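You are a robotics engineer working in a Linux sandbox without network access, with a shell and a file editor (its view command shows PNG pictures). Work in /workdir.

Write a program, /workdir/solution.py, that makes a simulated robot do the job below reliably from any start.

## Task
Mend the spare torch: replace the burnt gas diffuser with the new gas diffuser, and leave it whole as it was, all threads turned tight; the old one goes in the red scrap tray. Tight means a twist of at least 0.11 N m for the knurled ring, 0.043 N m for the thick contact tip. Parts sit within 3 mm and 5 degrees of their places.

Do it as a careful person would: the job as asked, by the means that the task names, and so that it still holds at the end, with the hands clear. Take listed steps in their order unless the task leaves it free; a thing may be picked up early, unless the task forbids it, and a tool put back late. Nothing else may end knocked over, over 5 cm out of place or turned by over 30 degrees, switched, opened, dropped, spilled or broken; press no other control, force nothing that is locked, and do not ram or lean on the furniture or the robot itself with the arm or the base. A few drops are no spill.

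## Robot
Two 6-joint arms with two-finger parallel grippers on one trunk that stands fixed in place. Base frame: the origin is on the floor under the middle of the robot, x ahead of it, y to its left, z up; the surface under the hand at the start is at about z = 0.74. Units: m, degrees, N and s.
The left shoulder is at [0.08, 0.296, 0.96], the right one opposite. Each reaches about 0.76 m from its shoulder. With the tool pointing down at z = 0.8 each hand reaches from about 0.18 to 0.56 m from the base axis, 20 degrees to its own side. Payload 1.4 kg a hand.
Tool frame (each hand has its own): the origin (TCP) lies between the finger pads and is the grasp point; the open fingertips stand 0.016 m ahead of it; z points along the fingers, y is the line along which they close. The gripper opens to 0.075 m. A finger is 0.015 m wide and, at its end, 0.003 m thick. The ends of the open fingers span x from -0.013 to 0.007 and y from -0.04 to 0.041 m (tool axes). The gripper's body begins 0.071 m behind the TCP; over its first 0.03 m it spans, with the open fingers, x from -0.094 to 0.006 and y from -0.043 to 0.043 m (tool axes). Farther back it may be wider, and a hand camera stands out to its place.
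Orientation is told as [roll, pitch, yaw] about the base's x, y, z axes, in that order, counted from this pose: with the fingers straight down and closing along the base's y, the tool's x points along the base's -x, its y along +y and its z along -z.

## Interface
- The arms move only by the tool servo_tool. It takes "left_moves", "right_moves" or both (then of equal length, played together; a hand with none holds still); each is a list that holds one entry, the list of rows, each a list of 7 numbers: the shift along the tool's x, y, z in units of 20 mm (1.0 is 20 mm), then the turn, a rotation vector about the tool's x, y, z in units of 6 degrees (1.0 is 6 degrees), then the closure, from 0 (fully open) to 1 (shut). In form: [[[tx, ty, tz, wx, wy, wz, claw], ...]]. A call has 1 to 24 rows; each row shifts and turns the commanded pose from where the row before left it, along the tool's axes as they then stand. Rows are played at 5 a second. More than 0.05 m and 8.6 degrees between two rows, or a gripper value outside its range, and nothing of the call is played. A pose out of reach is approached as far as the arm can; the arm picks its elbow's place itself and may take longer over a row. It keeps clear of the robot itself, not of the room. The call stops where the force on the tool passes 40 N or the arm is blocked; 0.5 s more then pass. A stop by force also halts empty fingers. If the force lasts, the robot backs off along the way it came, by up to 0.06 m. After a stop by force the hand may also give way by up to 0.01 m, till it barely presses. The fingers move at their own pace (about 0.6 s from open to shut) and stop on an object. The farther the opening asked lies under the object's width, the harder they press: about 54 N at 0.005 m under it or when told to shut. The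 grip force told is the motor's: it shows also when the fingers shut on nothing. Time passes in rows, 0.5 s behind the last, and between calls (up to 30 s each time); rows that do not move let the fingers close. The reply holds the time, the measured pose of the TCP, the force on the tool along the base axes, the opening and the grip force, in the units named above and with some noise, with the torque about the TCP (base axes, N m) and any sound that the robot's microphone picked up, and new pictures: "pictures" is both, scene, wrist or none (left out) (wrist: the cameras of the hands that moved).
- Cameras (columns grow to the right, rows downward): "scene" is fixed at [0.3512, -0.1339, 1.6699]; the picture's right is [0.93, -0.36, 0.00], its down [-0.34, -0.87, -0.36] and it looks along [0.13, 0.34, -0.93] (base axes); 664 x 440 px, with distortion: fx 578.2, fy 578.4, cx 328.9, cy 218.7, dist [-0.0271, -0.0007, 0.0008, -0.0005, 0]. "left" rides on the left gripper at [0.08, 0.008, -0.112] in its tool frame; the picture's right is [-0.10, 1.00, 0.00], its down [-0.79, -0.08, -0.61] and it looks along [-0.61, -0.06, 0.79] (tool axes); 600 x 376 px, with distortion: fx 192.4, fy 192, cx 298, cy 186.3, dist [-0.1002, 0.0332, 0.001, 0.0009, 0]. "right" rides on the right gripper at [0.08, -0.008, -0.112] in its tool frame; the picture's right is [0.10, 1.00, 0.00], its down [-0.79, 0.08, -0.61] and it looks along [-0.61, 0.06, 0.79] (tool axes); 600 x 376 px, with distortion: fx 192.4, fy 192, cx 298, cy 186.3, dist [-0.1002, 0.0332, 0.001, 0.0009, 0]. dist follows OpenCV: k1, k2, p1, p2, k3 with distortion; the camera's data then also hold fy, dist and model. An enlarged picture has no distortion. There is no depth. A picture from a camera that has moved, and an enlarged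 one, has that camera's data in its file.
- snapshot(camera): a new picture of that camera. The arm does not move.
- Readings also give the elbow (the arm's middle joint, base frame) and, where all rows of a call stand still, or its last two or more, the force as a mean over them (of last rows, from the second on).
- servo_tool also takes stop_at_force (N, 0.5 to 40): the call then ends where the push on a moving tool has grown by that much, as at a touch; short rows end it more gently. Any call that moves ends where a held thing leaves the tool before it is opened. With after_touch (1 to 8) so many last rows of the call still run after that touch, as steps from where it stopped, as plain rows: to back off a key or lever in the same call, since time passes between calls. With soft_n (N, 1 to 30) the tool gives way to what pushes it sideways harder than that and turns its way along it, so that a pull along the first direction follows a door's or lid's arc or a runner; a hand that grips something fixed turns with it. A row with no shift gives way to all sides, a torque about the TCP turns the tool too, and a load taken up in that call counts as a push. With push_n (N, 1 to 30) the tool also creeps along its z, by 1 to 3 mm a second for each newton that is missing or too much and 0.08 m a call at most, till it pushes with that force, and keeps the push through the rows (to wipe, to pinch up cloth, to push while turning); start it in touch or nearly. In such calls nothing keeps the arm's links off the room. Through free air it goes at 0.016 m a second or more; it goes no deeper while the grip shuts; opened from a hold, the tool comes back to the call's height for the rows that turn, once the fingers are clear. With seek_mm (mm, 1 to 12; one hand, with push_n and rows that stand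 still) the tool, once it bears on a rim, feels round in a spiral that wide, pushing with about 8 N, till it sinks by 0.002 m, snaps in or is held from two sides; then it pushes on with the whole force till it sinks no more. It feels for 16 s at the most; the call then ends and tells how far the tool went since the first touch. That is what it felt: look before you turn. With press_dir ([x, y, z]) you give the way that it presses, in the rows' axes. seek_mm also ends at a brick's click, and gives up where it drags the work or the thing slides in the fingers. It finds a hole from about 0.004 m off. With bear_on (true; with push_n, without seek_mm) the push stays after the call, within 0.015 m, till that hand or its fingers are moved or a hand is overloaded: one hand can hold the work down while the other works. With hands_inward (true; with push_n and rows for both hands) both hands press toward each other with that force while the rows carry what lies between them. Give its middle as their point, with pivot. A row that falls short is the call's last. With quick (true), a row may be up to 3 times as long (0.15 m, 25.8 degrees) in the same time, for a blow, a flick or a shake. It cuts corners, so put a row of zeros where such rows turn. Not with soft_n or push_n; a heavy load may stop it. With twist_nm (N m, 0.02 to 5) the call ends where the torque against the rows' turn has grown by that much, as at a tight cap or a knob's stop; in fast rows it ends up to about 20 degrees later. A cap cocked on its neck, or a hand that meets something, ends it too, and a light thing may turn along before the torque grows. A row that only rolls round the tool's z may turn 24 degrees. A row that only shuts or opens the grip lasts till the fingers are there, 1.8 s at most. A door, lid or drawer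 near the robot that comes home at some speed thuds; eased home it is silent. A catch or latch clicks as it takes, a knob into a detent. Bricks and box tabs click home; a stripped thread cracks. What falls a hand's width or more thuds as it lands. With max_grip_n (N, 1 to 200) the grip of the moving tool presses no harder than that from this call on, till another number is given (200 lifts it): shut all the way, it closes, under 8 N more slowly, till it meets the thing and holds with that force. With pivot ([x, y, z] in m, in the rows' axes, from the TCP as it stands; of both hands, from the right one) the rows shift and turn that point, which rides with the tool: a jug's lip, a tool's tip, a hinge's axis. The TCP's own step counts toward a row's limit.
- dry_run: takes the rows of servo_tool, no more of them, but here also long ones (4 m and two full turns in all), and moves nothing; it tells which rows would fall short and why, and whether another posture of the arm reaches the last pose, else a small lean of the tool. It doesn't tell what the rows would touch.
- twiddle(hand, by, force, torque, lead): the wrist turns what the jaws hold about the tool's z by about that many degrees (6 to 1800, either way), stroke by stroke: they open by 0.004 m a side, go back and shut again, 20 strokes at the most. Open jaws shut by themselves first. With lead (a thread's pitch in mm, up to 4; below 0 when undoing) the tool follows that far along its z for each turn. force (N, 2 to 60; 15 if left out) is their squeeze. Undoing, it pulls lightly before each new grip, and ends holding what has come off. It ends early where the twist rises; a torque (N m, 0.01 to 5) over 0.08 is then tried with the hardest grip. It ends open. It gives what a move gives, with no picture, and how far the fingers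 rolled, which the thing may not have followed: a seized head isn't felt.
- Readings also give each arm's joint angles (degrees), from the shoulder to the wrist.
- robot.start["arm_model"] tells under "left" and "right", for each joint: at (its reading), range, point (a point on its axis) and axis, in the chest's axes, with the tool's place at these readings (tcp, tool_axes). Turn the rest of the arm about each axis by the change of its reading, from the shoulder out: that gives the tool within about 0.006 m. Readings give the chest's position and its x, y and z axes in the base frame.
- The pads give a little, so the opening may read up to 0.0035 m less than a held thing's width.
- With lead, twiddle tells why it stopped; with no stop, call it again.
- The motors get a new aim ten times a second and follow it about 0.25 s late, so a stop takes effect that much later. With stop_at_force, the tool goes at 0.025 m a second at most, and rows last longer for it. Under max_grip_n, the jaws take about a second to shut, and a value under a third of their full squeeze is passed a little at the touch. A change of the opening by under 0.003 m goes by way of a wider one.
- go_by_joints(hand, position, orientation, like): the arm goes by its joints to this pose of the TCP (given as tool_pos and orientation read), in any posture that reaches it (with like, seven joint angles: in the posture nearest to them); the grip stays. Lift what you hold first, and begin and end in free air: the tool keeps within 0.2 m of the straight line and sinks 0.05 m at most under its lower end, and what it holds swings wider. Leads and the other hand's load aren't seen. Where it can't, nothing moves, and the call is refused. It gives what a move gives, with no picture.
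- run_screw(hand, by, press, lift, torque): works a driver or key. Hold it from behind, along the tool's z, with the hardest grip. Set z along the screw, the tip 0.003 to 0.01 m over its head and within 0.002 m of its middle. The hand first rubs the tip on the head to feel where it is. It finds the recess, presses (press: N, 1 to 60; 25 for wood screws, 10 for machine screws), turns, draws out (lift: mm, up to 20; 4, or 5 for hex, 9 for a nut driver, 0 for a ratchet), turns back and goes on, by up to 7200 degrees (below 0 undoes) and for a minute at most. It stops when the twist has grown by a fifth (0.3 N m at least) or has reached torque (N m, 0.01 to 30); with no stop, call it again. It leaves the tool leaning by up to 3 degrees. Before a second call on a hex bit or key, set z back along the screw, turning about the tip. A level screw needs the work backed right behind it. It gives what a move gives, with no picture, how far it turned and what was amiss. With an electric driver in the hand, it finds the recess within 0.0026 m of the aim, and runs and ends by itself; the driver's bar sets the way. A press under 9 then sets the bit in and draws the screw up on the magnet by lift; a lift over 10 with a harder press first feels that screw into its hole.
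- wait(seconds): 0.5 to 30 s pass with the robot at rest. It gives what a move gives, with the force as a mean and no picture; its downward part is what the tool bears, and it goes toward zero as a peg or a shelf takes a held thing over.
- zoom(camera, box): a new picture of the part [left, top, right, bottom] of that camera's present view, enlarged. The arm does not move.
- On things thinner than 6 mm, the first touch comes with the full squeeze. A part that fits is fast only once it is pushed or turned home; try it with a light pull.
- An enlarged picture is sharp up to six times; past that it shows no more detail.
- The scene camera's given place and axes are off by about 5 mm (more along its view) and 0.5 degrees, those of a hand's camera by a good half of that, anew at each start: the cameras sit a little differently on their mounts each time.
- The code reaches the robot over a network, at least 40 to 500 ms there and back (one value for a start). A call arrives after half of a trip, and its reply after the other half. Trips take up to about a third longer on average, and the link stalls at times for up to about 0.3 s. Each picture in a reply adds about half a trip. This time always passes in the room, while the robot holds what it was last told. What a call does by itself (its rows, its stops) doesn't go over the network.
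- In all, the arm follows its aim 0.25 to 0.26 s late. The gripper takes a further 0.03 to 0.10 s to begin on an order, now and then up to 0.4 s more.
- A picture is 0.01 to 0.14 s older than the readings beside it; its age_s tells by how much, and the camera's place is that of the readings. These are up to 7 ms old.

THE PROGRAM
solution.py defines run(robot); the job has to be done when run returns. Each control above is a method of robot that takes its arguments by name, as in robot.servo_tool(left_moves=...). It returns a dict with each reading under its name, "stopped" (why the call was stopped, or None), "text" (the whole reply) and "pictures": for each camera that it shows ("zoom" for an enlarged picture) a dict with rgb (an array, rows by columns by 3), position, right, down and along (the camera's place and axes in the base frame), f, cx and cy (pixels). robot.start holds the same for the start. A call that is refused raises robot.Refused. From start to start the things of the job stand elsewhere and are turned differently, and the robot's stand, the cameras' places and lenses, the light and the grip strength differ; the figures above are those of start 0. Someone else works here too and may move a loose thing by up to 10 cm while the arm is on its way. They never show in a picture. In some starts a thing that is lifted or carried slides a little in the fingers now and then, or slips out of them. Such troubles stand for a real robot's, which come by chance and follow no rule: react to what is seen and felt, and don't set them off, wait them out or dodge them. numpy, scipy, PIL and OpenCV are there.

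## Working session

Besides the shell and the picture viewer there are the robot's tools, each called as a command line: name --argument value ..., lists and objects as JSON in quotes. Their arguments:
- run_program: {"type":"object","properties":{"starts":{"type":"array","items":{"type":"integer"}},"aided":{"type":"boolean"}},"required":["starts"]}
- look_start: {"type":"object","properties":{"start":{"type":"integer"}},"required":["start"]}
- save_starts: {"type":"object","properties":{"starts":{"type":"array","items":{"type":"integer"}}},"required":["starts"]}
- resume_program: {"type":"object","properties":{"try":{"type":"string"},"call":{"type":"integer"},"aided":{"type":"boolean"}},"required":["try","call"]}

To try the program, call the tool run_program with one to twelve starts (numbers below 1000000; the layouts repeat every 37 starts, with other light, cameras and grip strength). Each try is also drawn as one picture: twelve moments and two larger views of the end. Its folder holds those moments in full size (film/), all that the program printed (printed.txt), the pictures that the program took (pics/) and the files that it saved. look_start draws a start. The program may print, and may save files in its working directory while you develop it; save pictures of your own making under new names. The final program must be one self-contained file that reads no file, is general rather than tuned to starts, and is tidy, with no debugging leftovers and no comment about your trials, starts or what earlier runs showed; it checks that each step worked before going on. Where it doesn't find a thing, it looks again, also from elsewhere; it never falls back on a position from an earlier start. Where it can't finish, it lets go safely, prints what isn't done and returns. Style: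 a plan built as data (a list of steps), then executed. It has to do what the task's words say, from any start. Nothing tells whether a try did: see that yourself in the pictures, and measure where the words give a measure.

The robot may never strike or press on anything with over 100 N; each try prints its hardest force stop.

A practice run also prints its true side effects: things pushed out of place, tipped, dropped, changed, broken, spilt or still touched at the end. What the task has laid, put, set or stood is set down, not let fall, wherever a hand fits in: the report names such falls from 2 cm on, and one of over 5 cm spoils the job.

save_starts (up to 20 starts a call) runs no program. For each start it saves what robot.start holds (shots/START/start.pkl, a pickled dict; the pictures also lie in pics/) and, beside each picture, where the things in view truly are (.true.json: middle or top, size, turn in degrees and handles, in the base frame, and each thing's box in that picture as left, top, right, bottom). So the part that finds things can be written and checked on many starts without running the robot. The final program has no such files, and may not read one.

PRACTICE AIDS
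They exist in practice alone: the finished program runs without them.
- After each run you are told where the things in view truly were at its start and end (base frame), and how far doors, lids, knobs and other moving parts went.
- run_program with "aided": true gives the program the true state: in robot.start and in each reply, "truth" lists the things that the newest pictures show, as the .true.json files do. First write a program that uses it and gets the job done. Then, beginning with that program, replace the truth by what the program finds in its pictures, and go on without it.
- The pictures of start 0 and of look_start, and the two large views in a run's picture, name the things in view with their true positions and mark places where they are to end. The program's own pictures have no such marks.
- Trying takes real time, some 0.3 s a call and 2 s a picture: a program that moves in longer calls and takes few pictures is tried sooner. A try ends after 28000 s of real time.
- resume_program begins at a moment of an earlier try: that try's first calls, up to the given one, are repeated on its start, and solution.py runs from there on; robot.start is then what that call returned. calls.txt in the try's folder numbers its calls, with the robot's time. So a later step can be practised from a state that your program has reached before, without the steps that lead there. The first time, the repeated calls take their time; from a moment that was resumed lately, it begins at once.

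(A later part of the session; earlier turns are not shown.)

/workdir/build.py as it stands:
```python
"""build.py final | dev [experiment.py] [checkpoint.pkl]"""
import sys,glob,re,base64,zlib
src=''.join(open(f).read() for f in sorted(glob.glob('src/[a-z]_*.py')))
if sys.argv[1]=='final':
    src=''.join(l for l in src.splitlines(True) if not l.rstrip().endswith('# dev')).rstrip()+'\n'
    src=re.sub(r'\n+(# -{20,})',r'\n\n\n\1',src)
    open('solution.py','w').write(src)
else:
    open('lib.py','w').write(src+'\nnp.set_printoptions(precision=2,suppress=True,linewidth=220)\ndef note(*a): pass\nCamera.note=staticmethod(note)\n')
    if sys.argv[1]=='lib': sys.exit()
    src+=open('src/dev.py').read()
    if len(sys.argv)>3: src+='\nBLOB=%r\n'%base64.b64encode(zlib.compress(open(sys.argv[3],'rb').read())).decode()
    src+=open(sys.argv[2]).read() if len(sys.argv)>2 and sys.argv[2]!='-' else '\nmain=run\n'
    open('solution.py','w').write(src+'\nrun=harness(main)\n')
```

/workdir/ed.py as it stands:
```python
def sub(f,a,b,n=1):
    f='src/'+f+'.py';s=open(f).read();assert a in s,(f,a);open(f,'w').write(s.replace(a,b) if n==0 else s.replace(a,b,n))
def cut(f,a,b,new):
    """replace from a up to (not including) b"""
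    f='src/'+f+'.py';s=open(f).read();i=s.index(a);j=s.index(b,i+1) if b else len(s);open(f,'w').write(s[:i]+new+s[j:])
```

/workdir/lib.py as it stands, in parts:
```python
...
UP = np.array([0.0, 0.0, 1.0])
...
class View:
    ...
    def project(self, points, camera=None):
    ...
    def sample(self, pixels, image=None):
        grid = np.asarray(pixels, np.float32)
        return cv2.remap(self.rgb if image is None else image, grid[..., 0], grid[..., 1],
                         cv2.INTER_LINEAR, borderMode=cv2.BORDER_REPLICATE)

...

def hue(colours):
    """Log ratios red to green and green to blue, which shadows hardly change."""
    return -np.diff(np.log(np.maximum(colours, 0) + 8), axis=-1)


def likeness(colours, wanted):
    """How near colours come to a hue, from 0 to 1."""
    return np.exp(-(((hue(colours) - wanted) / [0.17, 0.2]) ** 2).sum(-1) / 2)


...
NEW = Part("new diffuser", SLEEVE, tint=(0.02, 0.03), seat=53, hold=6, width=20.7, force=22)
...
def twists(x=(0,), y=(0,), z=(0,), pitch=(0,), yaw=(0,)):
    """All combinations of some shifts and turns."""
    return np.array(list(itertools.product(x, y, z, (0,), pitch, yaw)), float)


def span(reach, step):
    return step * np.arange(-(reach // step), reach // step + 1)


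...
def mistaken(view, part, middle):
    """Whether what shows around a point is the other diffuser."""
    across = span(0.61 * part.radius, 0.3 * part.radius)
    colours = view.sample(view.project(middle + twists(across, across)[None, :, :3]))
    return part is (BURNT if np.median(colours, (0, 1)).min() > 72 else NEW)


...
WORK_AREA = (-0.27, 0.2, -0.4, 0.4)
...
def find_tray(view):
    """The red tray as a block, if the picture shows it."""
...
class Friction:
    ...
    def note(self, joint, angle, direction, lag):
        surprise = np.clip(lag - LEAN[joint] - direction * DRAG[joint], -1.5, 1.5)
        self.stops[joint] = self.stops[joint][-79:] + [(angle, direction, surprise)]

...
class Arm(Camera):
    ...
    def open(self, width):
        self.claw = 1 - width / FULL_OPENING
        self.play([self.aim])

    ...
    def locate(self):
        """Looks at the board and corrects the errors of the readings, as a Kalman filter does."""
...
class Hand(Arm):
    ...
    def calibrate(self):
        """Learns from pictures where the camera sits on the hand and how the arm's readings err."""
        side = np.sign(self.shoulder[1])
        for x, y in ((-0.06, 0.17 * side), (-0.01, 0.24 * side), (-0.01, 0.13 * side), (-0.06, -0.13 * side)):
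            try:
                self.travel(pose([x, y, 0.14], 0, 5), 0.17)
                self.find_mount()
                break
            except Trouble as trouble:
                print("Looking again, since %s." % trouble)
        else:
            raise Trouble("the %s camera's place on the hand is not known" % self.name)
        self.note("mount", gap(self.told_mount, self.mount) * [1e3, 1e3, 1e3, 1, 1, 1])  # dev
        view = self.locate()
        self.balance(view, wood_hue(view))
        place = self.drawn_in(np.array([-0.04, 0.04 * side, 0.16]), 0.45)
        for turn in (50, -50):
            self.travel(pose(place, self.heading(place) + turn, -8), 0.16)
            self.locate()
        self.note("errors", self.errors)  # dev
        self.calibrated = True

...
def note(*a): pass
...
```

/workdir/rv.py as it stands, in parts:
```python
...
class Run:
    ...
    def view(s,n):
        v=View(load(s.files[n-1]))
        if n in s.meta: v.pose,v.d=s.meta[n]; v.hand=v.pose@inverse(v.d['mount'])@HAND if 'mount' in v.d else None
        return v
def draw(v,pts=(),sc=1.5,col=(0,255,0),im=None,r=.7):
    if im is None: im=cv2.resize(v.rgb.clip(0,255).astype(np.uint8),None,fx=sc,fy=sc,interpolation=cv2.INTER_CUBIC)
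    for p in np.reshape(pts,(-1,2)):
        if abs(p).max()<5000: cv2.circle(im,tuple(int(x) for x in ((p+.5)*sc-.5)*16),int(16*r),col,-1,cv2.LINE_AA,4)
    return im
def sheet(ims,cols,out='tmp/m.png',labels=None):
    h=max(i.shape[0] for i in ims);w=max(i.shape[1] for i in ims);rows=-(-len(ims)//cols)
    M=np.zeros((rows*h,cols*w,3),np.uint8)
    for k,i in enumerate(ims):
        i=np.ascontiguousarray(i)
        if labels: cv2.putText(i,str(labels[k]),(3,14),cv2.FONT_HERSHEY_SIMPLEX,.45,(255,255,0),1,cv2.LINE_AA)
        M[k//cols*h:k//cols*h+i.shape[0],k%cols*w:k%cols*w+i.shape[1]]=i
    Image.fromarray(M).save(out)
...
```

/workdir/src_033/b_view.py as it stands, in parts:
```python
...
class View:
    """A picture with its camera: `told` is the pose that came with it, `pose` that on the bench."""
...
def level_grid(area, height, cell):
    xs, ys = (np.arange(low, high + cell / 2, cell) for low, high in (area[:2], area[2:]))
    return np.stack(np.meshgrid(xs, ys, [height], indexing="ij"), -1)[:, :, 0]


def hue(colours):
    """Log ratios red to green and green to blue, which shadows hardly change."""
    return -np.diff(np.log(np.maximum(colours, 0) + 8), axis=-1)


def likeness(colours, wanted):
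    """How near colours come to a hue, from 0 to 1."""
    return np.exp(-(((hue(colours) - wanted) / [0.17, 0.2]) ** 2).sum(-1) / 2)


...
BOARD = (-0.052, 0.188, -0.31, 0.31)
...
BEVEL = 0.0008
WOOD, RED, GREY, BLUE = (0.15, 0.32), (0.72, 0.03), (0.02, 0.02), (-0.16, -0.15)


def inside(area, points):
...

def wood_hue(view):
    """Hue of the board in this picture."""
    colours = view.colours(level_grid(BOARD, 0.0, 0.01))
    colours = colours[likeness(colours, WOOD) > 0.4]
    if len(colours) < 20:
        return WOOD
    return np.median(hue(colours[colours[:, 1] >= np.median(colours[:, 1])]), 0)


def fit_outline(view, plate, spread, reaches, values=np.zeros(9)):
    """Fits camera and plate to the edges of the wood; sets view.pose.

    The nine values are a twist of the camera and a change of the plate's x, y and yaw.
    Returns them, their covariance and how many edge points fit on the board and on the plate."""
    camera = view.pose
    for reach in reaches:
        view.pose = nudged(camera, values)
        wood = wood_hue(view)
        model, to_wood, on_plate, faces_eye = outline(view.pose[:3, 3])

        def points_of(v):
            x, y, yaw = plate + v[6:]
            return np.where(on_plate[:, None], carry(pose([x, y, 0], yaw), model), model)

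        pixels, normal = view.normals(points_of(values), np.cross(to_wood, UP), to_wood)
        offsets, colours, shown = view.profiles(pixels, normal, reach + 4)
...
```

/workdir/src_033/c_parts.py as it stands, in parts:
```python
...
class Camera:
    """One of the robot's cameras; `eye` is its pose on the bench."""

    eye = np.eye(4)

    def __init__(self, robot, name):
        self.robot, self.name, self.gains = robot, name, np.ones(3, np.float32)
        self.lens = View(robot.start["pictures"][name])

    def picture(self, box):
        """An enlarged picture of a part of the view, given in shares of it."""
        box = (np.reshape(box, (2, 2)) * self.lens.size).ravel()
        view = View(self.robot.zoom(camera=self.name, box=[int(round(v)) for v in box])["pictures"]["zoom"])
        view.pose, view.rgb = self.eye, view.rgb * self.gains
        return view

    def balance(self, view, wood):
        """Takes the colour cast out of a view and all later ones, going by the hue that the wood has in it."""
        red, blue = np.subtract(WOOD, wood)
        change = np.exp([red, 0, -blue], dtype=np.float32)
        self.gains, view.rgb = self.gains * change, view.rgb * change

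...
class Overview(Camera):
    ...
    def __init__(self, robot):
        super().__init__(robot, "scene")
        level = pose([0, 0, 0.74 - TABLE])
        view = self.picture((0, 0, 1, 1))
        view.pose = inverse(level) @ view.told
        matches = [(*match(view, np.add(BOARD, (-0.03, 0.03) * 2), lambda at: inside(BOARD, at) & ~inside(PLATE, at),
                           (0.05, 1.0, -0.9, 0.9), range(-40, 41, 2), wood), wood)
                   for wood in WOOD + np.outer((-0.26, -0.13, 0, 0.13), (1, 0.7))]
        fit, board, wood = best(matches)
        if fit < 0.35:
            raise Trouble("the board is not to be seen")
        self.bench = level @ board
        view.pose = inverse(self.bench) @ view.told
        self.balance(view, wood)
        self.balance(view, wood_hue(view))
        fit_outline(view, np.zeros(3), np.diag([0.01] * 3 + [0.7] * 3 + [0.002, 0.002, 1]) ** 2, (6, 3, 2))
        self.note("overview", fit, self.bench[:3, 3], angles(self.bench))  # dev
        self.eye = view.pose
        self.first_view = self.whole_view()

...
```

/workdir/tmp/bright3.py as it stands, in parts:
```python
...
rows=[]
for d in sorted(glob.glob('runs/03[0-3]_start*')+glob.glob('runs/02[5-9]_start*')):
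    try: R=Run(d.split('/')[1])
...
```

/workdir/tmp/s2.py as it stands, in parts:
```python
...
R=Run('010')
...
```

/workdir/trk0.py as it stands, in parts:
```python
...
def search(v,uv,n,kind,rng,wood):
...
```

```bash
cd /workdir && cat ed.py && python3 - <<'E'
from ed import *
sub('b_view','''WOOD, RED, GREY, BLUE = (0.15, 0.32), (0.72, 0.03), (0.02, 0.02), (-0.16, -0.15)
''','''WOOD, RED, GREY, BLUE = (0.15, 0.32), (0.72, 0.03), (0.02, 0.02), (-0.16, -0.15)
LIT_WOOD = np.float32([193, 165, 118])
''')
cut('b_view','def wood_hue(view):','def fit_outline','''def wood_colour(view, tint=WOOD):
    """The colour of the board's brighter half in this picture."""
    colours = view.colours(level_grid(BOARD, 0.0, 0.01))
    colours = colours[(likeness(colours, tint) > 0.4) & colours.all(-1)]
    if len(colours) < 20:
        return LIT_WOOD
    return np.median(colours[colours[:, 1] >= np.median(colours[:, 1])], 0)


''')
sub('b_view','wood = wood_hue(view)','wood = hue(wood_colour(view))')
sub('c_parts','''    """One of the robot's cameras; `eye` is its pose on the bench."""''','''    """One of the robot's cameras; `eye` is its pose on the bench, `gains` even out its brightness and colour cast."""''')
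sub('c_parts','''        self.robot, self.name, self.gains = robot, name, np.ones(3, np.float32)
        self.lens = View(robot.start["pictures"][name])
''','''        self.robot, self.name, self.lens = robot, name, View(robot.start["pictures"][name])
        self.gains = np.full(3, 185 / np.clip(np.percentile(self.lens.rgb[..., 1], 97), 20, 185), np.float32)
''')
cut('c_parts','    def balance(self, view, wood):','        self.gains, view.rgb =','''    def balance(self, view, tint=WOOD):
        """Gives the wood, which shows with about some hue, its proper colour in a view and all later ones."""
        change = LIT_WOOD / wood_colour(view, tint)
''')
sub('c_parts','self.balance(view, wood_hue(view))','self.balance(view)')
sub('e_hand','''        view = self.locate()
        self.balance(view, wood_hue(view))
''','''        self.balance(self.locate())
        self.note("gains", self.name, self.gains)  # dev
''')
E
grep -n "wood_hue" src/*.py; python3 build.py lib; diff src/c_parts.py src_033/c_parts.py; diff src/b_view.py src_033/b_view.py; grep -h " spot \| make_out " runs/033_start*/dbg.txt | grep diffuser | head; ls tmp/*.py
```

```text
def sub(f,a,b,n=1):
    f='src/'+f+'.py';s=open(f).read();assert a in s,(f,a);open(f,'w').write(s.replace(a,b) if n==0 else s.replace(a,b,n))
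def cut(f,a,b,new):
    """replace from a up to (not including) b"""
    f='src/'+f+'.py';s=open(f).read();i=s.index(a);j=s.index(b,i+1) if b else len(s);open(f,'w').write(s[:i]+new+s[j:])
206c206
<     """One of the robot's cameras; `eye` is its pose on the bench, `gains` even out its brightness and colour cast."""
---
>     """One of the robot's cameras; `eye` is its pose on the bench."""
211,212c211,212
<         self.robot, self.name, self.lens = robot, name, View(robot.start["pictures"][name])
<         self.gains = np.full(3, 185 / np.clip(np.percentile(self.lens.rgb[..., 1], 97), 20, 185), np.float32)
---
>         self.robot, self.name, self.gains = robot, name, np.ones(3, np.float32)
>         self.lens = View(robot.start["pictures"][name])
221,223c221,224
<     def balance(self, view, tint=WOOD):
<         """Gives the wood, which shows with about some hue, its proper colour in a view and all later ones."""
<         change = LIT_WOOD / wood_colour(view, tint)
---
>     def balance(self, view, wood):
>         """Takes the colour cast out of a view and all later ones, going by the hue that the wood has in it."""
>         red, blue = np.subtract(WOOD, wood)
>         change = np.exp([red, 0, -blue], dtype=np.float32)
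289c290
<         self.balance(view)
---
>         self.balance(view, wood_hue(view))
102d101
< LIT_WOOD = np.float32([193, 165, 118])
132,133c131,132
< def wood_colour(view, tint=WOOD):
<     """The colour of the board's brighter half in this picture."""
---
> def wood_hue(view):
>     """Hue of the board in this picture."""
135c134
<     colours = colours[(likeness(colours, tint) > 0.4) & colours.all(-1)]
---
>     colours = colours[likeness(colours, WOOD) > 0.4]
137,138c136,137
<         return LIT_WOOD
<     return np.median(colours[colours[:, 1] >= np.median(colours[:, 1])], 0)
---
>         return WOOD
>     return np.median(hue(colours[colours[:, 1] >= np.median(colours[:, 1])]), 0)
149c148
<         wood = hue(wood_colour(view))
---
>         wood = wood_hue(view)
#8 p4 6s make_out scene new diffuser [-34.5 -149.5 0. ] [-34.49 -151.27 11. ] [0. 0. 1.] 0.885
#256 p75 442s spot left new diffuser [-34.49 -151.27 0. ] [-34.69 -150.66 0.02 -0.01 0.02] 0.6
#286 p87 482s spot left new diffuser [-0.56 0.63 53. ] [-0.58 0.9 53.4 -0.02 -0. ] 0.719
#8 p4 6s make_out scene new diffuser [-72. -47.5 -10. ] [-73.14 -48.29 1. ] [0. 0. 1.] 0.814
#253 p72 429s spot left new diffuser [-73.14 -48.29 -10. ] [-73.5 -48.07 -9.98 -0.02 0.01] 0.775
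#290 p85 483s spot left new diffuser [-0.76 1.05 53. ] [-0.27 1.39 53.36 -0.02 -0. ] 0.723
#8 p4 6s make_out scene new diffuser [66. -124. 0.] [63.37 -121.05 11. ] [0. -0. 1.] 0.859
#240 p70 430s spot left burnt diffuser [-139.52 -39.77 -10. ] [-139.88 -40.18 -10.01 -0.02 -0.01] 0.733
#260 p76 472s spot right burnt diffuser [-139.88 -40.18 -10.01] [-140.63 -41.1 -9.98 0. -0. ] 0.67
#295 p87 534s spot left new diffuser [63.37 -121.05 0. ] [63.89 -121.01 0.02 -0.02 -0.01] 0.819
tmp/a1.py
tmp/a2.py
tmp/a3.py
tmp/a4.py
tmp/a5.py
tmp/a6.py
tmp/a7.py
tmp/a8.py
tmp/a9.py
tmp/bias.py
tmp/bright.py
tmp/bright2.py
tmp/bright3.py
tmp/c1.py
tmp/curve.py
tmp/elb.py
tmp/elb2.py
tmp/eng.py
tmp/fk.py
tmp/h1.py
tmp/hold.py
tmp/i1.py
tmp/i2.py
tmp/i3.py
tmp/i4.py
tmp/insp.py
tmp/l1.py
tmp/l2.py
tmp/l3.py
tmp/l4.py
tmp/l5.py
tmp/l6.py
tmp/lay.py
tmp/m2.py
tmp/m3.py
tmp/m4.py
tmp/meas.py
tmp/rel.py
tmp/s1.py
tmp/s2.py
tmp/steep.py
tmp/stuck.py
tmp/t1.py
tmp/tilt.py
tmp/tq.py
tmp/yaws.py
```

```bash
cd /workdir && cat > tmp/mis.py <<'E'
import sys;sys.path.insert(0,'/workdir')
from rv import *
import re,os,collections
res=collections.defaultdict(list)
for d in sorted(glob.glob('runs/03[0-3]_start*')+glob.glob('runs/02[2-9]_start*')):
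    try: R=Run(d.split('/')[1])
    except Exception as e: continue
    if R.dir!=d: continue
    txt=open(d+'/dbg.txt').read()
    if 'STEP 0 ' not in txt: continue
    gains={}
    for side in ('scene','left','right'):
        ns=[n for n,(p,m) in R.meta.items() if m.get('side','scene')==side]
        if len(ns)<3: continue
        gains[side]=LIT_WOOD/wood_colour(R.view(ns[0 if side=='scene' else 1]))
    for m in re.finditer(r'p(\d+) \S+ (spot|make_out) (\w+) (new|burnt) diffuser \[.*?\] \[(.*?)\].* (\S+)$',txt,re.M):
        n,kind,side,which,at,share=m.groups()
        if float(share)<.55 or side not in gains: continue
        p=np.array(at.split(),float)[:3]/1e3+(kind=='spot')*UP*.011
        v=R.view(int(n));across=span(.61*NEW.radius,.3*NEW.radius)
        c=np.median(v.sample(v.project(p+twists(across,across)[None,:,:3])),(0,1))
        res[side=='scene',which].append((round(float((c*gains[side]).min())),round(float((c*gains[side]/gains[side][1]).min())),d[5:],int(n)))
for k,v in res.items():
    v.sort();print(k,len(v),np.percentile([x[0] for x in v],[0,5,50,95,100]),np.percentile([x[1] for x in v],[0,5,50,95,100]),v[:3],v[-3:])
E
python3 tmp/mis.py; cat tmp/s2.py | head -60
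```

```text
(True, 'new') 80 [ 62.    98.   153.5  187.05 220.  ] [ 61.  102.  150.  202.1 214. ] [(62, 61, '026_start74', 6), (98, 102, '022_start38', 4), (98, 102, '024_start38', 4)] [(190, 213, '024_start48', 18), (196, 214, '024_start39', 18), (220, 204, '025_start42', 4)]
(False, 'new') 140 [ 76.    86.85 109.   156.05 170.  ] [ 73.   84.9 109.  149.  176. ] [(76, 80, '025_start48', 69), (81, 76, '026_start55', 72), (81, 105, '027_start77', 70)] [(164, 141, '025_start39', 88), (166, 168, '027_start75', 73), (170, 156, '024_start39', 20)]
(True, 'burnt') 13 [31.  31.  33.  52.4 56. ] [32.  32.  33.  53.4 57. ] [(31, 32, '025_start18', 72), (31, 32, '025_start18', 83), (31, 32, '025_start18', 85)] [(48, 49, '030_start7', 85), (50, 51, '030_start7', 84), (56, 57, '030_start7', 83)]
(False, 'burnt') 44 [28.   30.15 38.   49.55 60.  ] [29.   30.   37.   45.85 56.  ] [(28, 29, '028_start7', 131), (30, 30, '033_start150', 78), (30, 33, '033_start150', 89)] [(50, 43, '025_start39', 77), (54, 47, '033_start113', 76), (60, 56, '030_start113', 89)]
import sys;sys.path.insert(0,'.')
from rv import *
R=Run('010')
st=pickle.load(open('shots/0/start.pkl','rb'));C=Chain(st,'left')
a,b=int(sys.argv[1]),int(sys.argv[2])
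p=0;aim=None
for i in range(1,b):
    n,k,r=R.log[i]
    if n=='zoom': p+=1;aim=R.meta[p][1]['aim'];continue
    if i<a-30: continue
    at=C.forward(aim)[0];seq=[]
    for row in k['left_moves'][0]:
        at=at@frame(rotation(np.array(row[3:6])*6),np.array(row[:3])*.02);aim=C.joints_for(at,aim);seq.append(aim)
    read=np.array(r['left_joint angles'])[JOINTS];sc=np.array([1e4]*3+[30]*3);L=C.levers(read)*sc[:,None]
    read=read+np.linalg.solve(L.T@L+900*np.eye(6),L.T@(gap(C.forward(read)[0],read_tool(r,'left'))*sc))
    if i>=a: print(i,len(seq),' | '.join('q %.2f back %+.2f lag %+.2f'%(read[j],seq[0][j]-last[j],aim[j]-read[j]) for j in(1,2,3,4)))
    last=read
```

```bash
cd /workdir && python3 - <<'E'
from ed import *
sub('c_parts','.min() > 72','.min() > 66')
E
python3 build.py dev - && python3 -c "import solution"
```

```text
(no output)
```

run_program --starts '[31,387,482,501,447,466]' --aided true

```text
start 31: the program ran to its end; ended at 996 s after 539 calls; force stops 0; side effects: none; picture: runs/041_start31/film.png
truly, at the start (base frame, m): new gas diffuser middle [0.57, 0.011, 0.761], turned 122.0 degrees; thick contact tip middle [0.502, 0.15, 0.852], turned -90.0 degrees; copper nozzle middle [0.502, 0.15, 0.831], turned -90.0 degrees; scrap top [0.51, -0.085, 0.754], turned -90.0 degrees; spare torch neck middle [0.555, 0.15, 0.795], turned -90.0 degrees; red scrap tray middle [0.51, -0.085, 0.762], turned -90.0 degrees; torch parts board middle [0.57, 0.15, 0.751], turned -90.0 degrees
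truly, at the end (base frame, m): new gas diffuser middle [0.57, 0.011, 0.761], turned 122.0 degrees; knurled ring middle [0.404, 0.23, 0.746], turned -62.0 degrees; thick contact tip middle [0.485, 0.286, 0.773], turned -17.0 degrees; copper nozzle middle [0.394, 0.409, 0.783], turned -56.0 degrees; burnt gas diffuser middle [0.364, -0.001, 0.751], turned -119.0 degrees; scrap top [0.51, -0.085, 0.754], turned -90.0 degrees
Could not put the burnt diffuser in the scrap tray yet: the tray is not where it was.
Could not put the burnt diffuser in the scrap tray yet: the tray is not where it was.
Could not put the burnt diffuser in the scrap tray yet: the tray is not where it was.
Could not put the burnt diffuser in the scrap tray yet: the tray is not where it was.
Could not put the burnt diffuser in the scrap tray yet: the tray is not where it was.
Could not put the burnt diffuser in the scrap tray yet: the tray is not where it was.
Could not put the burnt diffuser in the scrap tray yet: the tray is not where it was.
Could not put the burnt diffuser in the scrap tray yet: the tray is not where it was.
Not done: put the burnt diffuser in the scrap tray; slide the new diffuser on; start the knurled ring on its thread; tighten the knurled ring; start the contact tip in its thread; tighten the contact tip; press the nozzle on; see that the burnt diffuser is still in the tray; take the hands clear.

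start 387: the program ran to its end; ended at 929 s after 604 calls; force stops 0; side effects: none; picture: runs/041_start387/film.png
truly, at the start (base frame, m): new gas diffuser middle [0.42, 0.173, 0.751], turned -28.0 degrees; thick contact tip middle [0.502, 0.2, 0.852], turned -90.0 degrees; copper nozzle middle [0.502, 0.2, 0.831], turned -90.0 degrees; scrap top [0.523, -0.009, 0.754], turned -20.0 degrees; spare torch neck middle [0.555, 0.2, 0.795], turned -90.0 degrees; red scrap tray middle [0.523, -0.009, 0.762], turned -20.0 degrees; torch parts board middle [0.57, 0.2, 0.751], turned -90.0 degrees
truly, at the end (base frame, m): new gas diffuser middle [0.502, 0.2, 0.814], turned -21.0 degrees; thick contact tip middle [0.502, 0.2, 0.852], turned -34.0 degrees; copper nozzle middle [0.501, 0.2, 0.832], turned -88.0 degrees; burnt gas diffuser middle [0.524, -0.01, 0.765], turned -111.0 degrees; scrap top [0.523, -0.009, 0.754], turned -20.0 degrees
The torch is mended.

start 482: the program ran to its end; ended at 1354 s after 869 calls; force stops 0; side effects: none; picture: runs/041_start482/film.png
truly, at the start (base frame, m): new gas diffuser middle [0.379, 0.052, 0.751], turned 153.0 degrees; thick contact tip middle [0.452, 0.1, 0.852], turned -90.0 degrees; copper nozzle middle [0.452, 0.1, 0.831], turned -90.0 degrees; scrap top [0.46, -0.135, 0.754], turned -90.0 degrees; spare torch neck middle [0.505, 0.1, 0.795], turned -90.0 degrees; red scrap tray middle [0.46, -0.135, 0.762], turned -90.0 degrees; torch parts board middle [0.52, 0.1, 0.751], turned -90.0 degrees
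truly, at the end (base frame, m): new gas diffuser middle [0.451, 0.1, 0.814], turned 132.0 degrees; thick contact tip middle [0.451, 0.1, 0.852], turned -73.0 degrees; copper nozzle middle [0.451, 0.1, 0.832], turned -90.0 degrees; burnt gas diffuser middle [0.461, -0.136, 0.765], turned -111.0 degrees; scrap top [0.46, -0.135, 0.754], turned -90.0 degrees
Could not start the contact tip in its thread yet: the contact tip does not go into its place.
Could not start the contact tip in its thread yet: the contact tip does not go into its place.
The torch is mended.

start 501: the program ran to its end; ended at 1026 s after 644 calls; force stops 0; side effects: none; picture: runs/041_start501/film.png
truly, at the start (base frame, m): new gas diffuser middle [0.417, 0.082, 0.751], turned 92.0 degrees; thick contact tip middle [0.502, 0.15, 0.852], turned -90.0 degrees; copper nozzle middle [0.502, 0.15, 0.831], turned -90.0 degrees; scrap top [0.437, -0.051, 0.752], turned -165.0 degrees; red scrap tray middle [0.436, -0.051, 0.761], turned -165.0 degrees; spare torch neck middle [0.555, 0.15, 0.795], turned -90.0 degrees; torch parts board middle [0.57, 0.15, 0.751], turned -90.0 degrees
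truly, at the end (base frame, m): new gas diffuser middle [0.502, 0.15, 0.814], turned 103.0 degrees; thick contact tip middle [0.502, 0.15, 0.852], turned -29.0 degrees; copper nozzle middle [0.501, 0.15, 0.831], turned -91.0 degrees; burnt gas diffuser middle [0.431, -0.053, 0.763], turned -153.0 degrees; scrap top [0.436, -0.051, 0.752], turned -166.0 degrees
The torch is mended.

start 447: the program ran to its end; ended at 998 s after 585 calls; force stops 0; side effects: none; picture: runs/041_start447/film.png
truly, at the start (base frame, m): new gas diffuser middle [0.497, -0.098, 0.761], turned 84.0 degrees; thick contact tip middle [0.452, 0.1, 0.852], turned -90.0 degrees; copper nozzle middle [0.452, 0.1, 0.831], turned -90.0 degrees; scrap top [0.412, -0.122, 0.754], turned -5.0 degrees; red scrap tray middle [0.412, -0.122, 0.762], turned -5.0 degrees; spare torch neck middle [0.504, 0.1, 0.795], turned -90.0 degrees; torch parts board middle [0.52, 0.1, 0.751], turned -90.0 degrees
truly, at the end (base frame, m): new gas diffuser middle [0.452, 0.1, 0.814], turned 97.0 degrees; thick contact tip middle [0.452, 0.1, 0.852], turned -35.0 degrees; copper nozzle middle [0.451, 0.1, 0.832], turned -94.0 degrees; burnt gas diffuser middle [0.41, -0.117, 0.765], turned -118.0 degrees; scrap top [0.412, -0.122, 0.754], turned -5.0 degrees
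The torch is mended.

start 466: the program ran to its end; ended at 952 s after 611 calls; force stops 0; side effects: none; picture: runs/041_start466/film.png
truly, at the start (base frame, m): new gas diffuser middle [0.357, 0.06, 0.751], turned 38.0 degrees; thick contact tip middle [0.452, 0.1, 0.852], turned -90.0 degrees; copper nozzle middle [0.452, 0.1, 0.831], turned -90.0 degrees; scrap top [0.46, -0.135, 0.754], turned -90.0 degrees; spare torch neck middle [0.505, 0.1, 0.795], turned -90.0 degrees; red scrap tray middle [0.46, -0.135, 0.762], turned -90.0 degrees; torch parts board middle [0.52, 0.1, 0.751], turned -90.0 degrees
truly, at the end (base frame, m): new gas diffuser middle [0.452, 0.1, 0.814], turned 49.0 degrees; thick contact tip middle [0.452, 0.1, 0.852], turned -29.0 degrees; copper nozzle middle [0.452, 0.1, 0.831], turned -89.0 degrees; burnt gas diffuser middle [0.458, -0.14, 0.765], turned -113.0 degrees; scrap top [0.46, -0.135, 0.754], turned -90.0 degrees
The torch is mended.
```

```bash
cd /workdir && grep -n "gains\| tray\|fetch\|STEP" runs/041_start31/dbg.txt | cut -c1-170 | head -40; grep -h gains runs/041_start*/dbg.txt
```

```text
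2:#0 p0 0s STEP 0 find the torch, the tray and the new diffuser
6:#8 p4 6s tray [4.38 -235.56 46. 56. 28. 2.54] False
8:#8 p4 6s STEP 1 pull the nozzle off
9:#8 p4 6s fetch left nozzle 10.4 [0. 8. 0.]
12:#13 p6 23s gains left [2.58 2.75 2.85]
37:#52 p19 94s STEP 2 unscrew the contact tip
94:#126 p37 246s STEP 3 stand the contact tip in its holder
109:#143 p44 272s STEP 4 unscrew the knurled ring
150:#197 p57 382s STEP 5 set the knurled ring aside
160:#211 p61 405s STEP 6 put the burnt diffuser in the scrap tray
161:#211 p61 405s fetch left burnt diffuser 9 [0. 18. 0.]
175:#232 p70 441s tray None
176:#232 p70 441s TROUBLE Traceback (most recent call last): File "solution.py", line 1739, in does step.action(self, step.part) ~~~~~~~~~~~^^^^^^^^^^^^^^^^^ File "soluti
186:#251 p76 473s tray [4.17 -236.23 46. 56. 28. 1.36] False
187:#251 p76 473s fetch left burnt diffuser 9 [0. 18. 0.]
203:#275 p85 520s tray None
204:#275 p85 520s TROUBLE Traceback (most recent call last): File "solution.py", line 1739, in does step.action(self, step.part) ~~~~~~~~~~~^^^^^^^^^^^^^^^^^ File "soluti
213:#293 p91 550s tray [5. -237. 56. 46. 28. 90.] False
214:#293 p91 550s fetch left burnt diffuser 8.33 [0. 22. 0.]
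229:#316 p100 592s tray None
230:#316 p100 592s TROUBLE Traceback (most recent call last): File "solution.py", line 1739, in does step.action(self, step.part) ~~~~~~~~~~~^^^^^^^^^^^^^^^^^ File "solut
239:#334 p106 621s tray [4.18 -236.28 46. 56. 28. 1.27] False
240:#334 p106 621s fetch left burnt diffuser 8 [0. 18. 0.]
258:#360 p115 673s tray None
259:#360 p115 673s TROUBLE Traceback (most recent call last): File "solution.py", line 1739, in does step.action(self, step.part) ~~~~~~~~~~~^^^^^^^^^^^^^^^^^ File "solut
268:#378 p121 703s tray [4.17 -235.25 46. 56. 28. 1.33] False
269:#378 p121 703s fetch left burnt diffuser 6.83 [0. 22. 0.]
284:#401 p130 747s tray None
285:#401 p130 747s TROUBLE Traceback (most recent call last): File "solution.py", line 1739, in does step.action(self, step.part) ~~~~~~~~~~~^^^^^^^^^^^^^^^^^ File "solut
294:#419 p136 777s tray [4.21 -236.27 46. 56. 28. 1.3 ] False
295:#419 p136 777s fetch left burnt diffuser 6.33 [0. 22. 0.]
311:#443 p145 822s tray None
312:#443 p145 822s TROUBLE Traceback (most recent call last): File "solution.py", line 1739, in does step.action(self, step.part) ~~~~~~~~~~~^^^^^^^^^^^^^^^^^ File "solut
321:#461 p151 852s tray [4.21 -236.27 46. 56. 28. 1.3 ] False
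322:#461 p151 852s fetch left burnt diffuser 9 [0. 18. 0.]
334:#481 p159 890s tray None
335:#481 p159 890s TROUBLE Traceback (most recent call last): File "solution.py", line 1739, in does step.action(self, step.part) ~~~~~~~~~~~^^^^^^^^^^^^^^^^^ File "solut
345:#500 p165 922s tray [5. -237. 46. 56. 28. -0.] False
346:#500 p165 922s fetch left burnt diffuser 8.5 [0. 18. 0.]
361:#523 p174 966s tray None
#13 p6 23s gains left [2.58 2.75 2.85]
#13 p6 20s gains left [1.54 1.53 1.49]
#13 p6 22s gains left [0.82 0.81 0.78]
#13 p6 20s gains left [0.91 0.91 0.89]
#13 p6 20s gains left [1.06 1.08 1.1 ]
#13 p6 20s gains left [1.04 1.02 0.97]
```

```bash
cd /workdir && cat > tmp/tr1.py <<'E'
import sys;sys.path.insert(0,'/workdir')
from rv import *
import re
ims=[]
for name in ('041_start31','041_start466'):
    R=Run(name);txt=open(R.dir+'/dbg.txt').read()
    g=np.float32(re.search(r'gains left \[(.*?)\]',txt)[1].split())
    n=[int(m[1]) for m in re.finditer(r'p(\d+) \S+ tray (None|\[.*\])$',txt,re.M)][0]
    v=R.view(n);v.rgb=v.rgb*g
    grid=level_grid(WORK_AREA,.016,.002);c=v.colours(grid)
    near=np.linalg.norm(grid[...,:2]-[.004,-.236],axis=-1)<.04
    cc=c[near];cc=cc[hue(cc)[:,0]>.35];print(np.percentile(cc,[10,50,90],axis=0),np.percentile(hue(cc),[10,50,90],axis=0).T)
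    ims+=[draw(v,sc=1),cv2.resize(np.uint8(np.dstack([likeness(c,RED)*255]*3)),None,fx=1.5,fy=1.5)]
sheet(ims,2)
E
python3 tmp/tr1.py
```

```text
Traceback (most recent call last):
  File "/workdir/tmp/tr1.py", line 12, in <module>
    cc=c[near];cc=cc[hue(cc)[:,0]>.35];print(np.percentile(cc,[10,50,90],axis=0),np.percentile(hue(cc),[10,50,90],axis=0).T)
                                             ~~~~~~~~~~~~~^^^^^^^^^^^^^^^^^^^^^^
IndexError: index -1 is out of bounds for axis 0 with size 0
```

View /workdir/tmp/m.png

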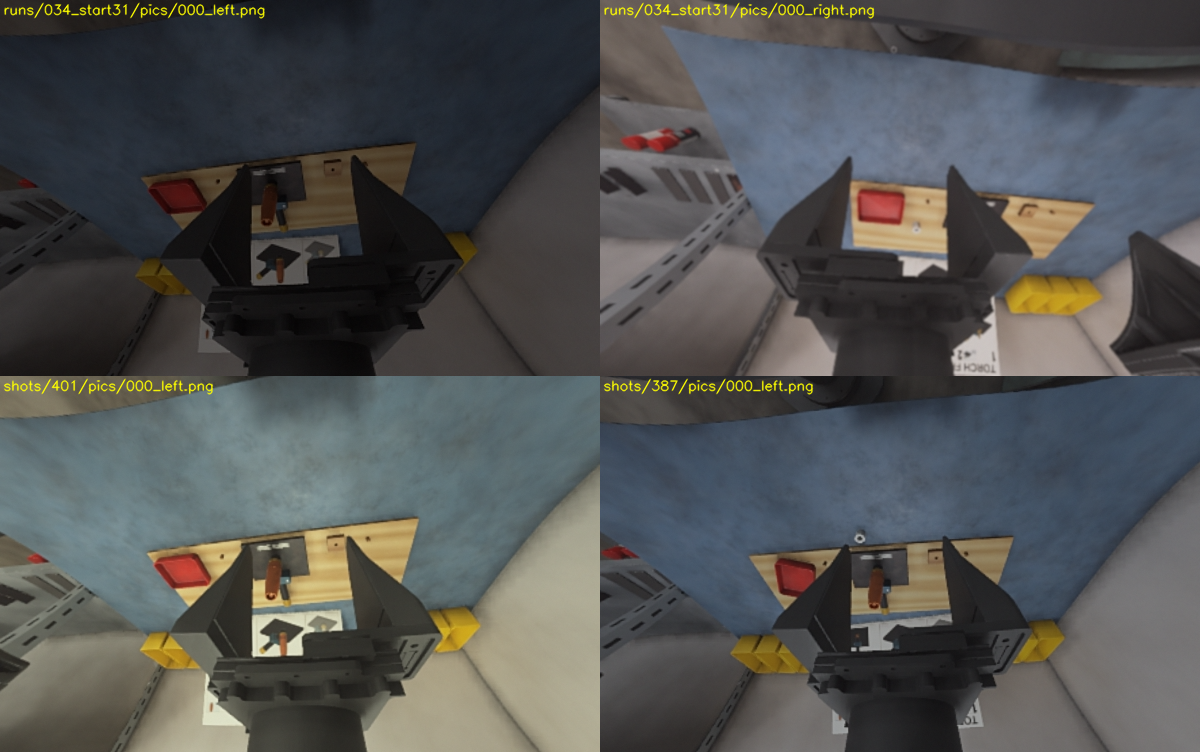

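```bash
cd /workdir && sed -i 's/v=R.view(n);/v=R.view(n-1);/' tmp/tr1.py && python3 tmp/tr1.py 2>&1 | tail -12
```

```text
[[ 85.52  23.89  23.56]
 [141.13  40.26  38.7 ]
 [171.36  48.12  46.32]] [[ 1.03  1.15  1.24]
 [-0.03  0.03  0.07]]
[[ 95.03  39.43  37.5 ]
 [161.91  57.4   52.57]
 [182.96  63.97  58.24]] [[0.77 0.94 1.01]
 [0.04 0.07 0.09]]
```

View /workdir/tmp/m.png

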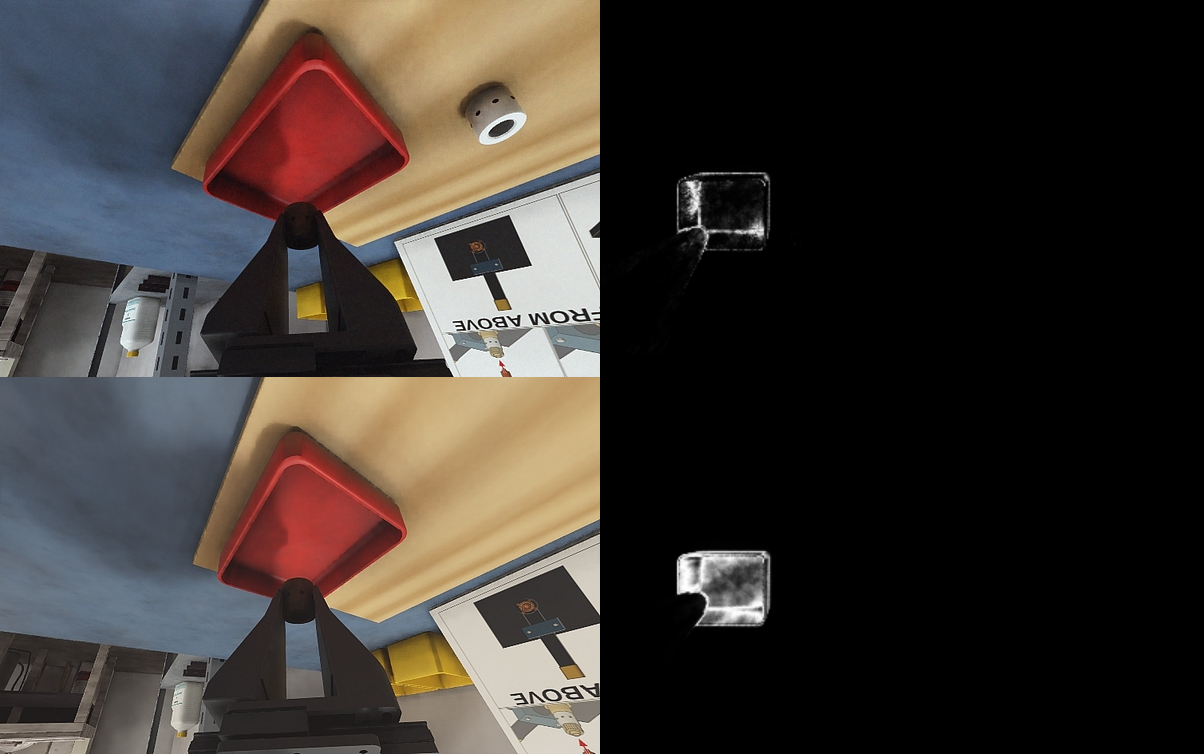

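```bash
cd /workdir && cp lib.py lib_old.py && python3 - <<'E'
from ed import *
cut('b_view','def hue(colours):','def likeness','''def hue(colours):
    """Log ratios red to green and green to blue, which shadows hardly change; all deep reds count alike."""
    return np.minimum(-np.diff(np.log(np.maximum(colours, 0) + 8), axis=-1), (RED[0], np.inf))


''')
E
python3 build.py lib; cat > tmp/tr2.py <<'E'
import sys;sys.path.insert(0,'/workdir')
from rv import *
import lib_old,re,collections
res=collections.defaultdict(list)
for d in sorted(glob.glob('runs/0[34]*_start*')+glob.glob('runs/02[4-9]_start*')):
    try: R=Run(d.split('/')[1])
    except Exception as e: continue
    if R.dir!=d: continue
    txt=open(d+'/dbg.txt').read()
    if 'STEP 0 ' not in txt: continue
    gains={}
    for side in ('scene','left','right'):
        ns=[n for n,(p,m) in R.meta.items() if m.get('side','scene')==side]
        if len(ns)>=3: gains[side]=LIT_WOOD/wood_colour(R.view(ns[0 if side=='scene' else 1]))
    ns=[int(m[1])-1 for m in re.finditer(r'p(\d+) \S+ tray (None|\[.*\])$',txt,re.M)]+[int(m[1]) for m in re.finditer(r'p(\d+) \S+ plate ',txt)]
    last=None
    for n in sorted(ns):
        v=R.view(n);side=v.d.get('side','scene');v.rgb=v.rgb*gains[side]
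        a,b=lib_old.find_tray(v),find_tray(v)
        if side=='scene' and b: last=b
        dist=lambda a,b: round(np.hypot(a.x-b.x,a.y-b.y)*1e3,1) if a and b else 999
        res[side=='scene'].append((float(dist(b,last)),float(dist(a,last)),d[5:],n))
for k,v in res.items():
    v.sort();print(k,len(v),'new',np.percentile([x[0] for x in v],[50,90,97]),'old',np.percentile([x[1] for x in v],[50,90,97]),v[-8:],sum(x[1]>900 for x in v))
E
python3 tmp/tr2.py 2>&1 | tail
```

```text
True 332 new [0. 0. 0.] old [3.  4.2 5.1] [(0.0, 5.5, '026_start40', 36), (0.0, 5.6, '033_start111', 150), (0.0, 5.6, '041_start447', 145), (0.0, 5.7, '026_start40', 65), (0.0, 5.7, '033_start111', 73), (0.0, 5.7, '041_start447', 3), (0.0, 5.8, '033_start111', 3), (0.0, 5.9, '033_start111', 22)] 0
False 76 new [3.6 5.7 6.4] old [  4.25 503.1  999.  ] [(5.7, 7.2, '033_start126', 70), (5.8, 5.8, '025_start47', 69), (5.8, 999.0, '041_start31', 69), (6.4, 5.8, '025_start45', 65), (6.4, 999.0, '041_start31', 84), (6.4, 999.0, '041_start31', 114), (6.4, 999.0, '041_start31', 144), (7.2, 6.4, '033_start121', 72)] 8
```

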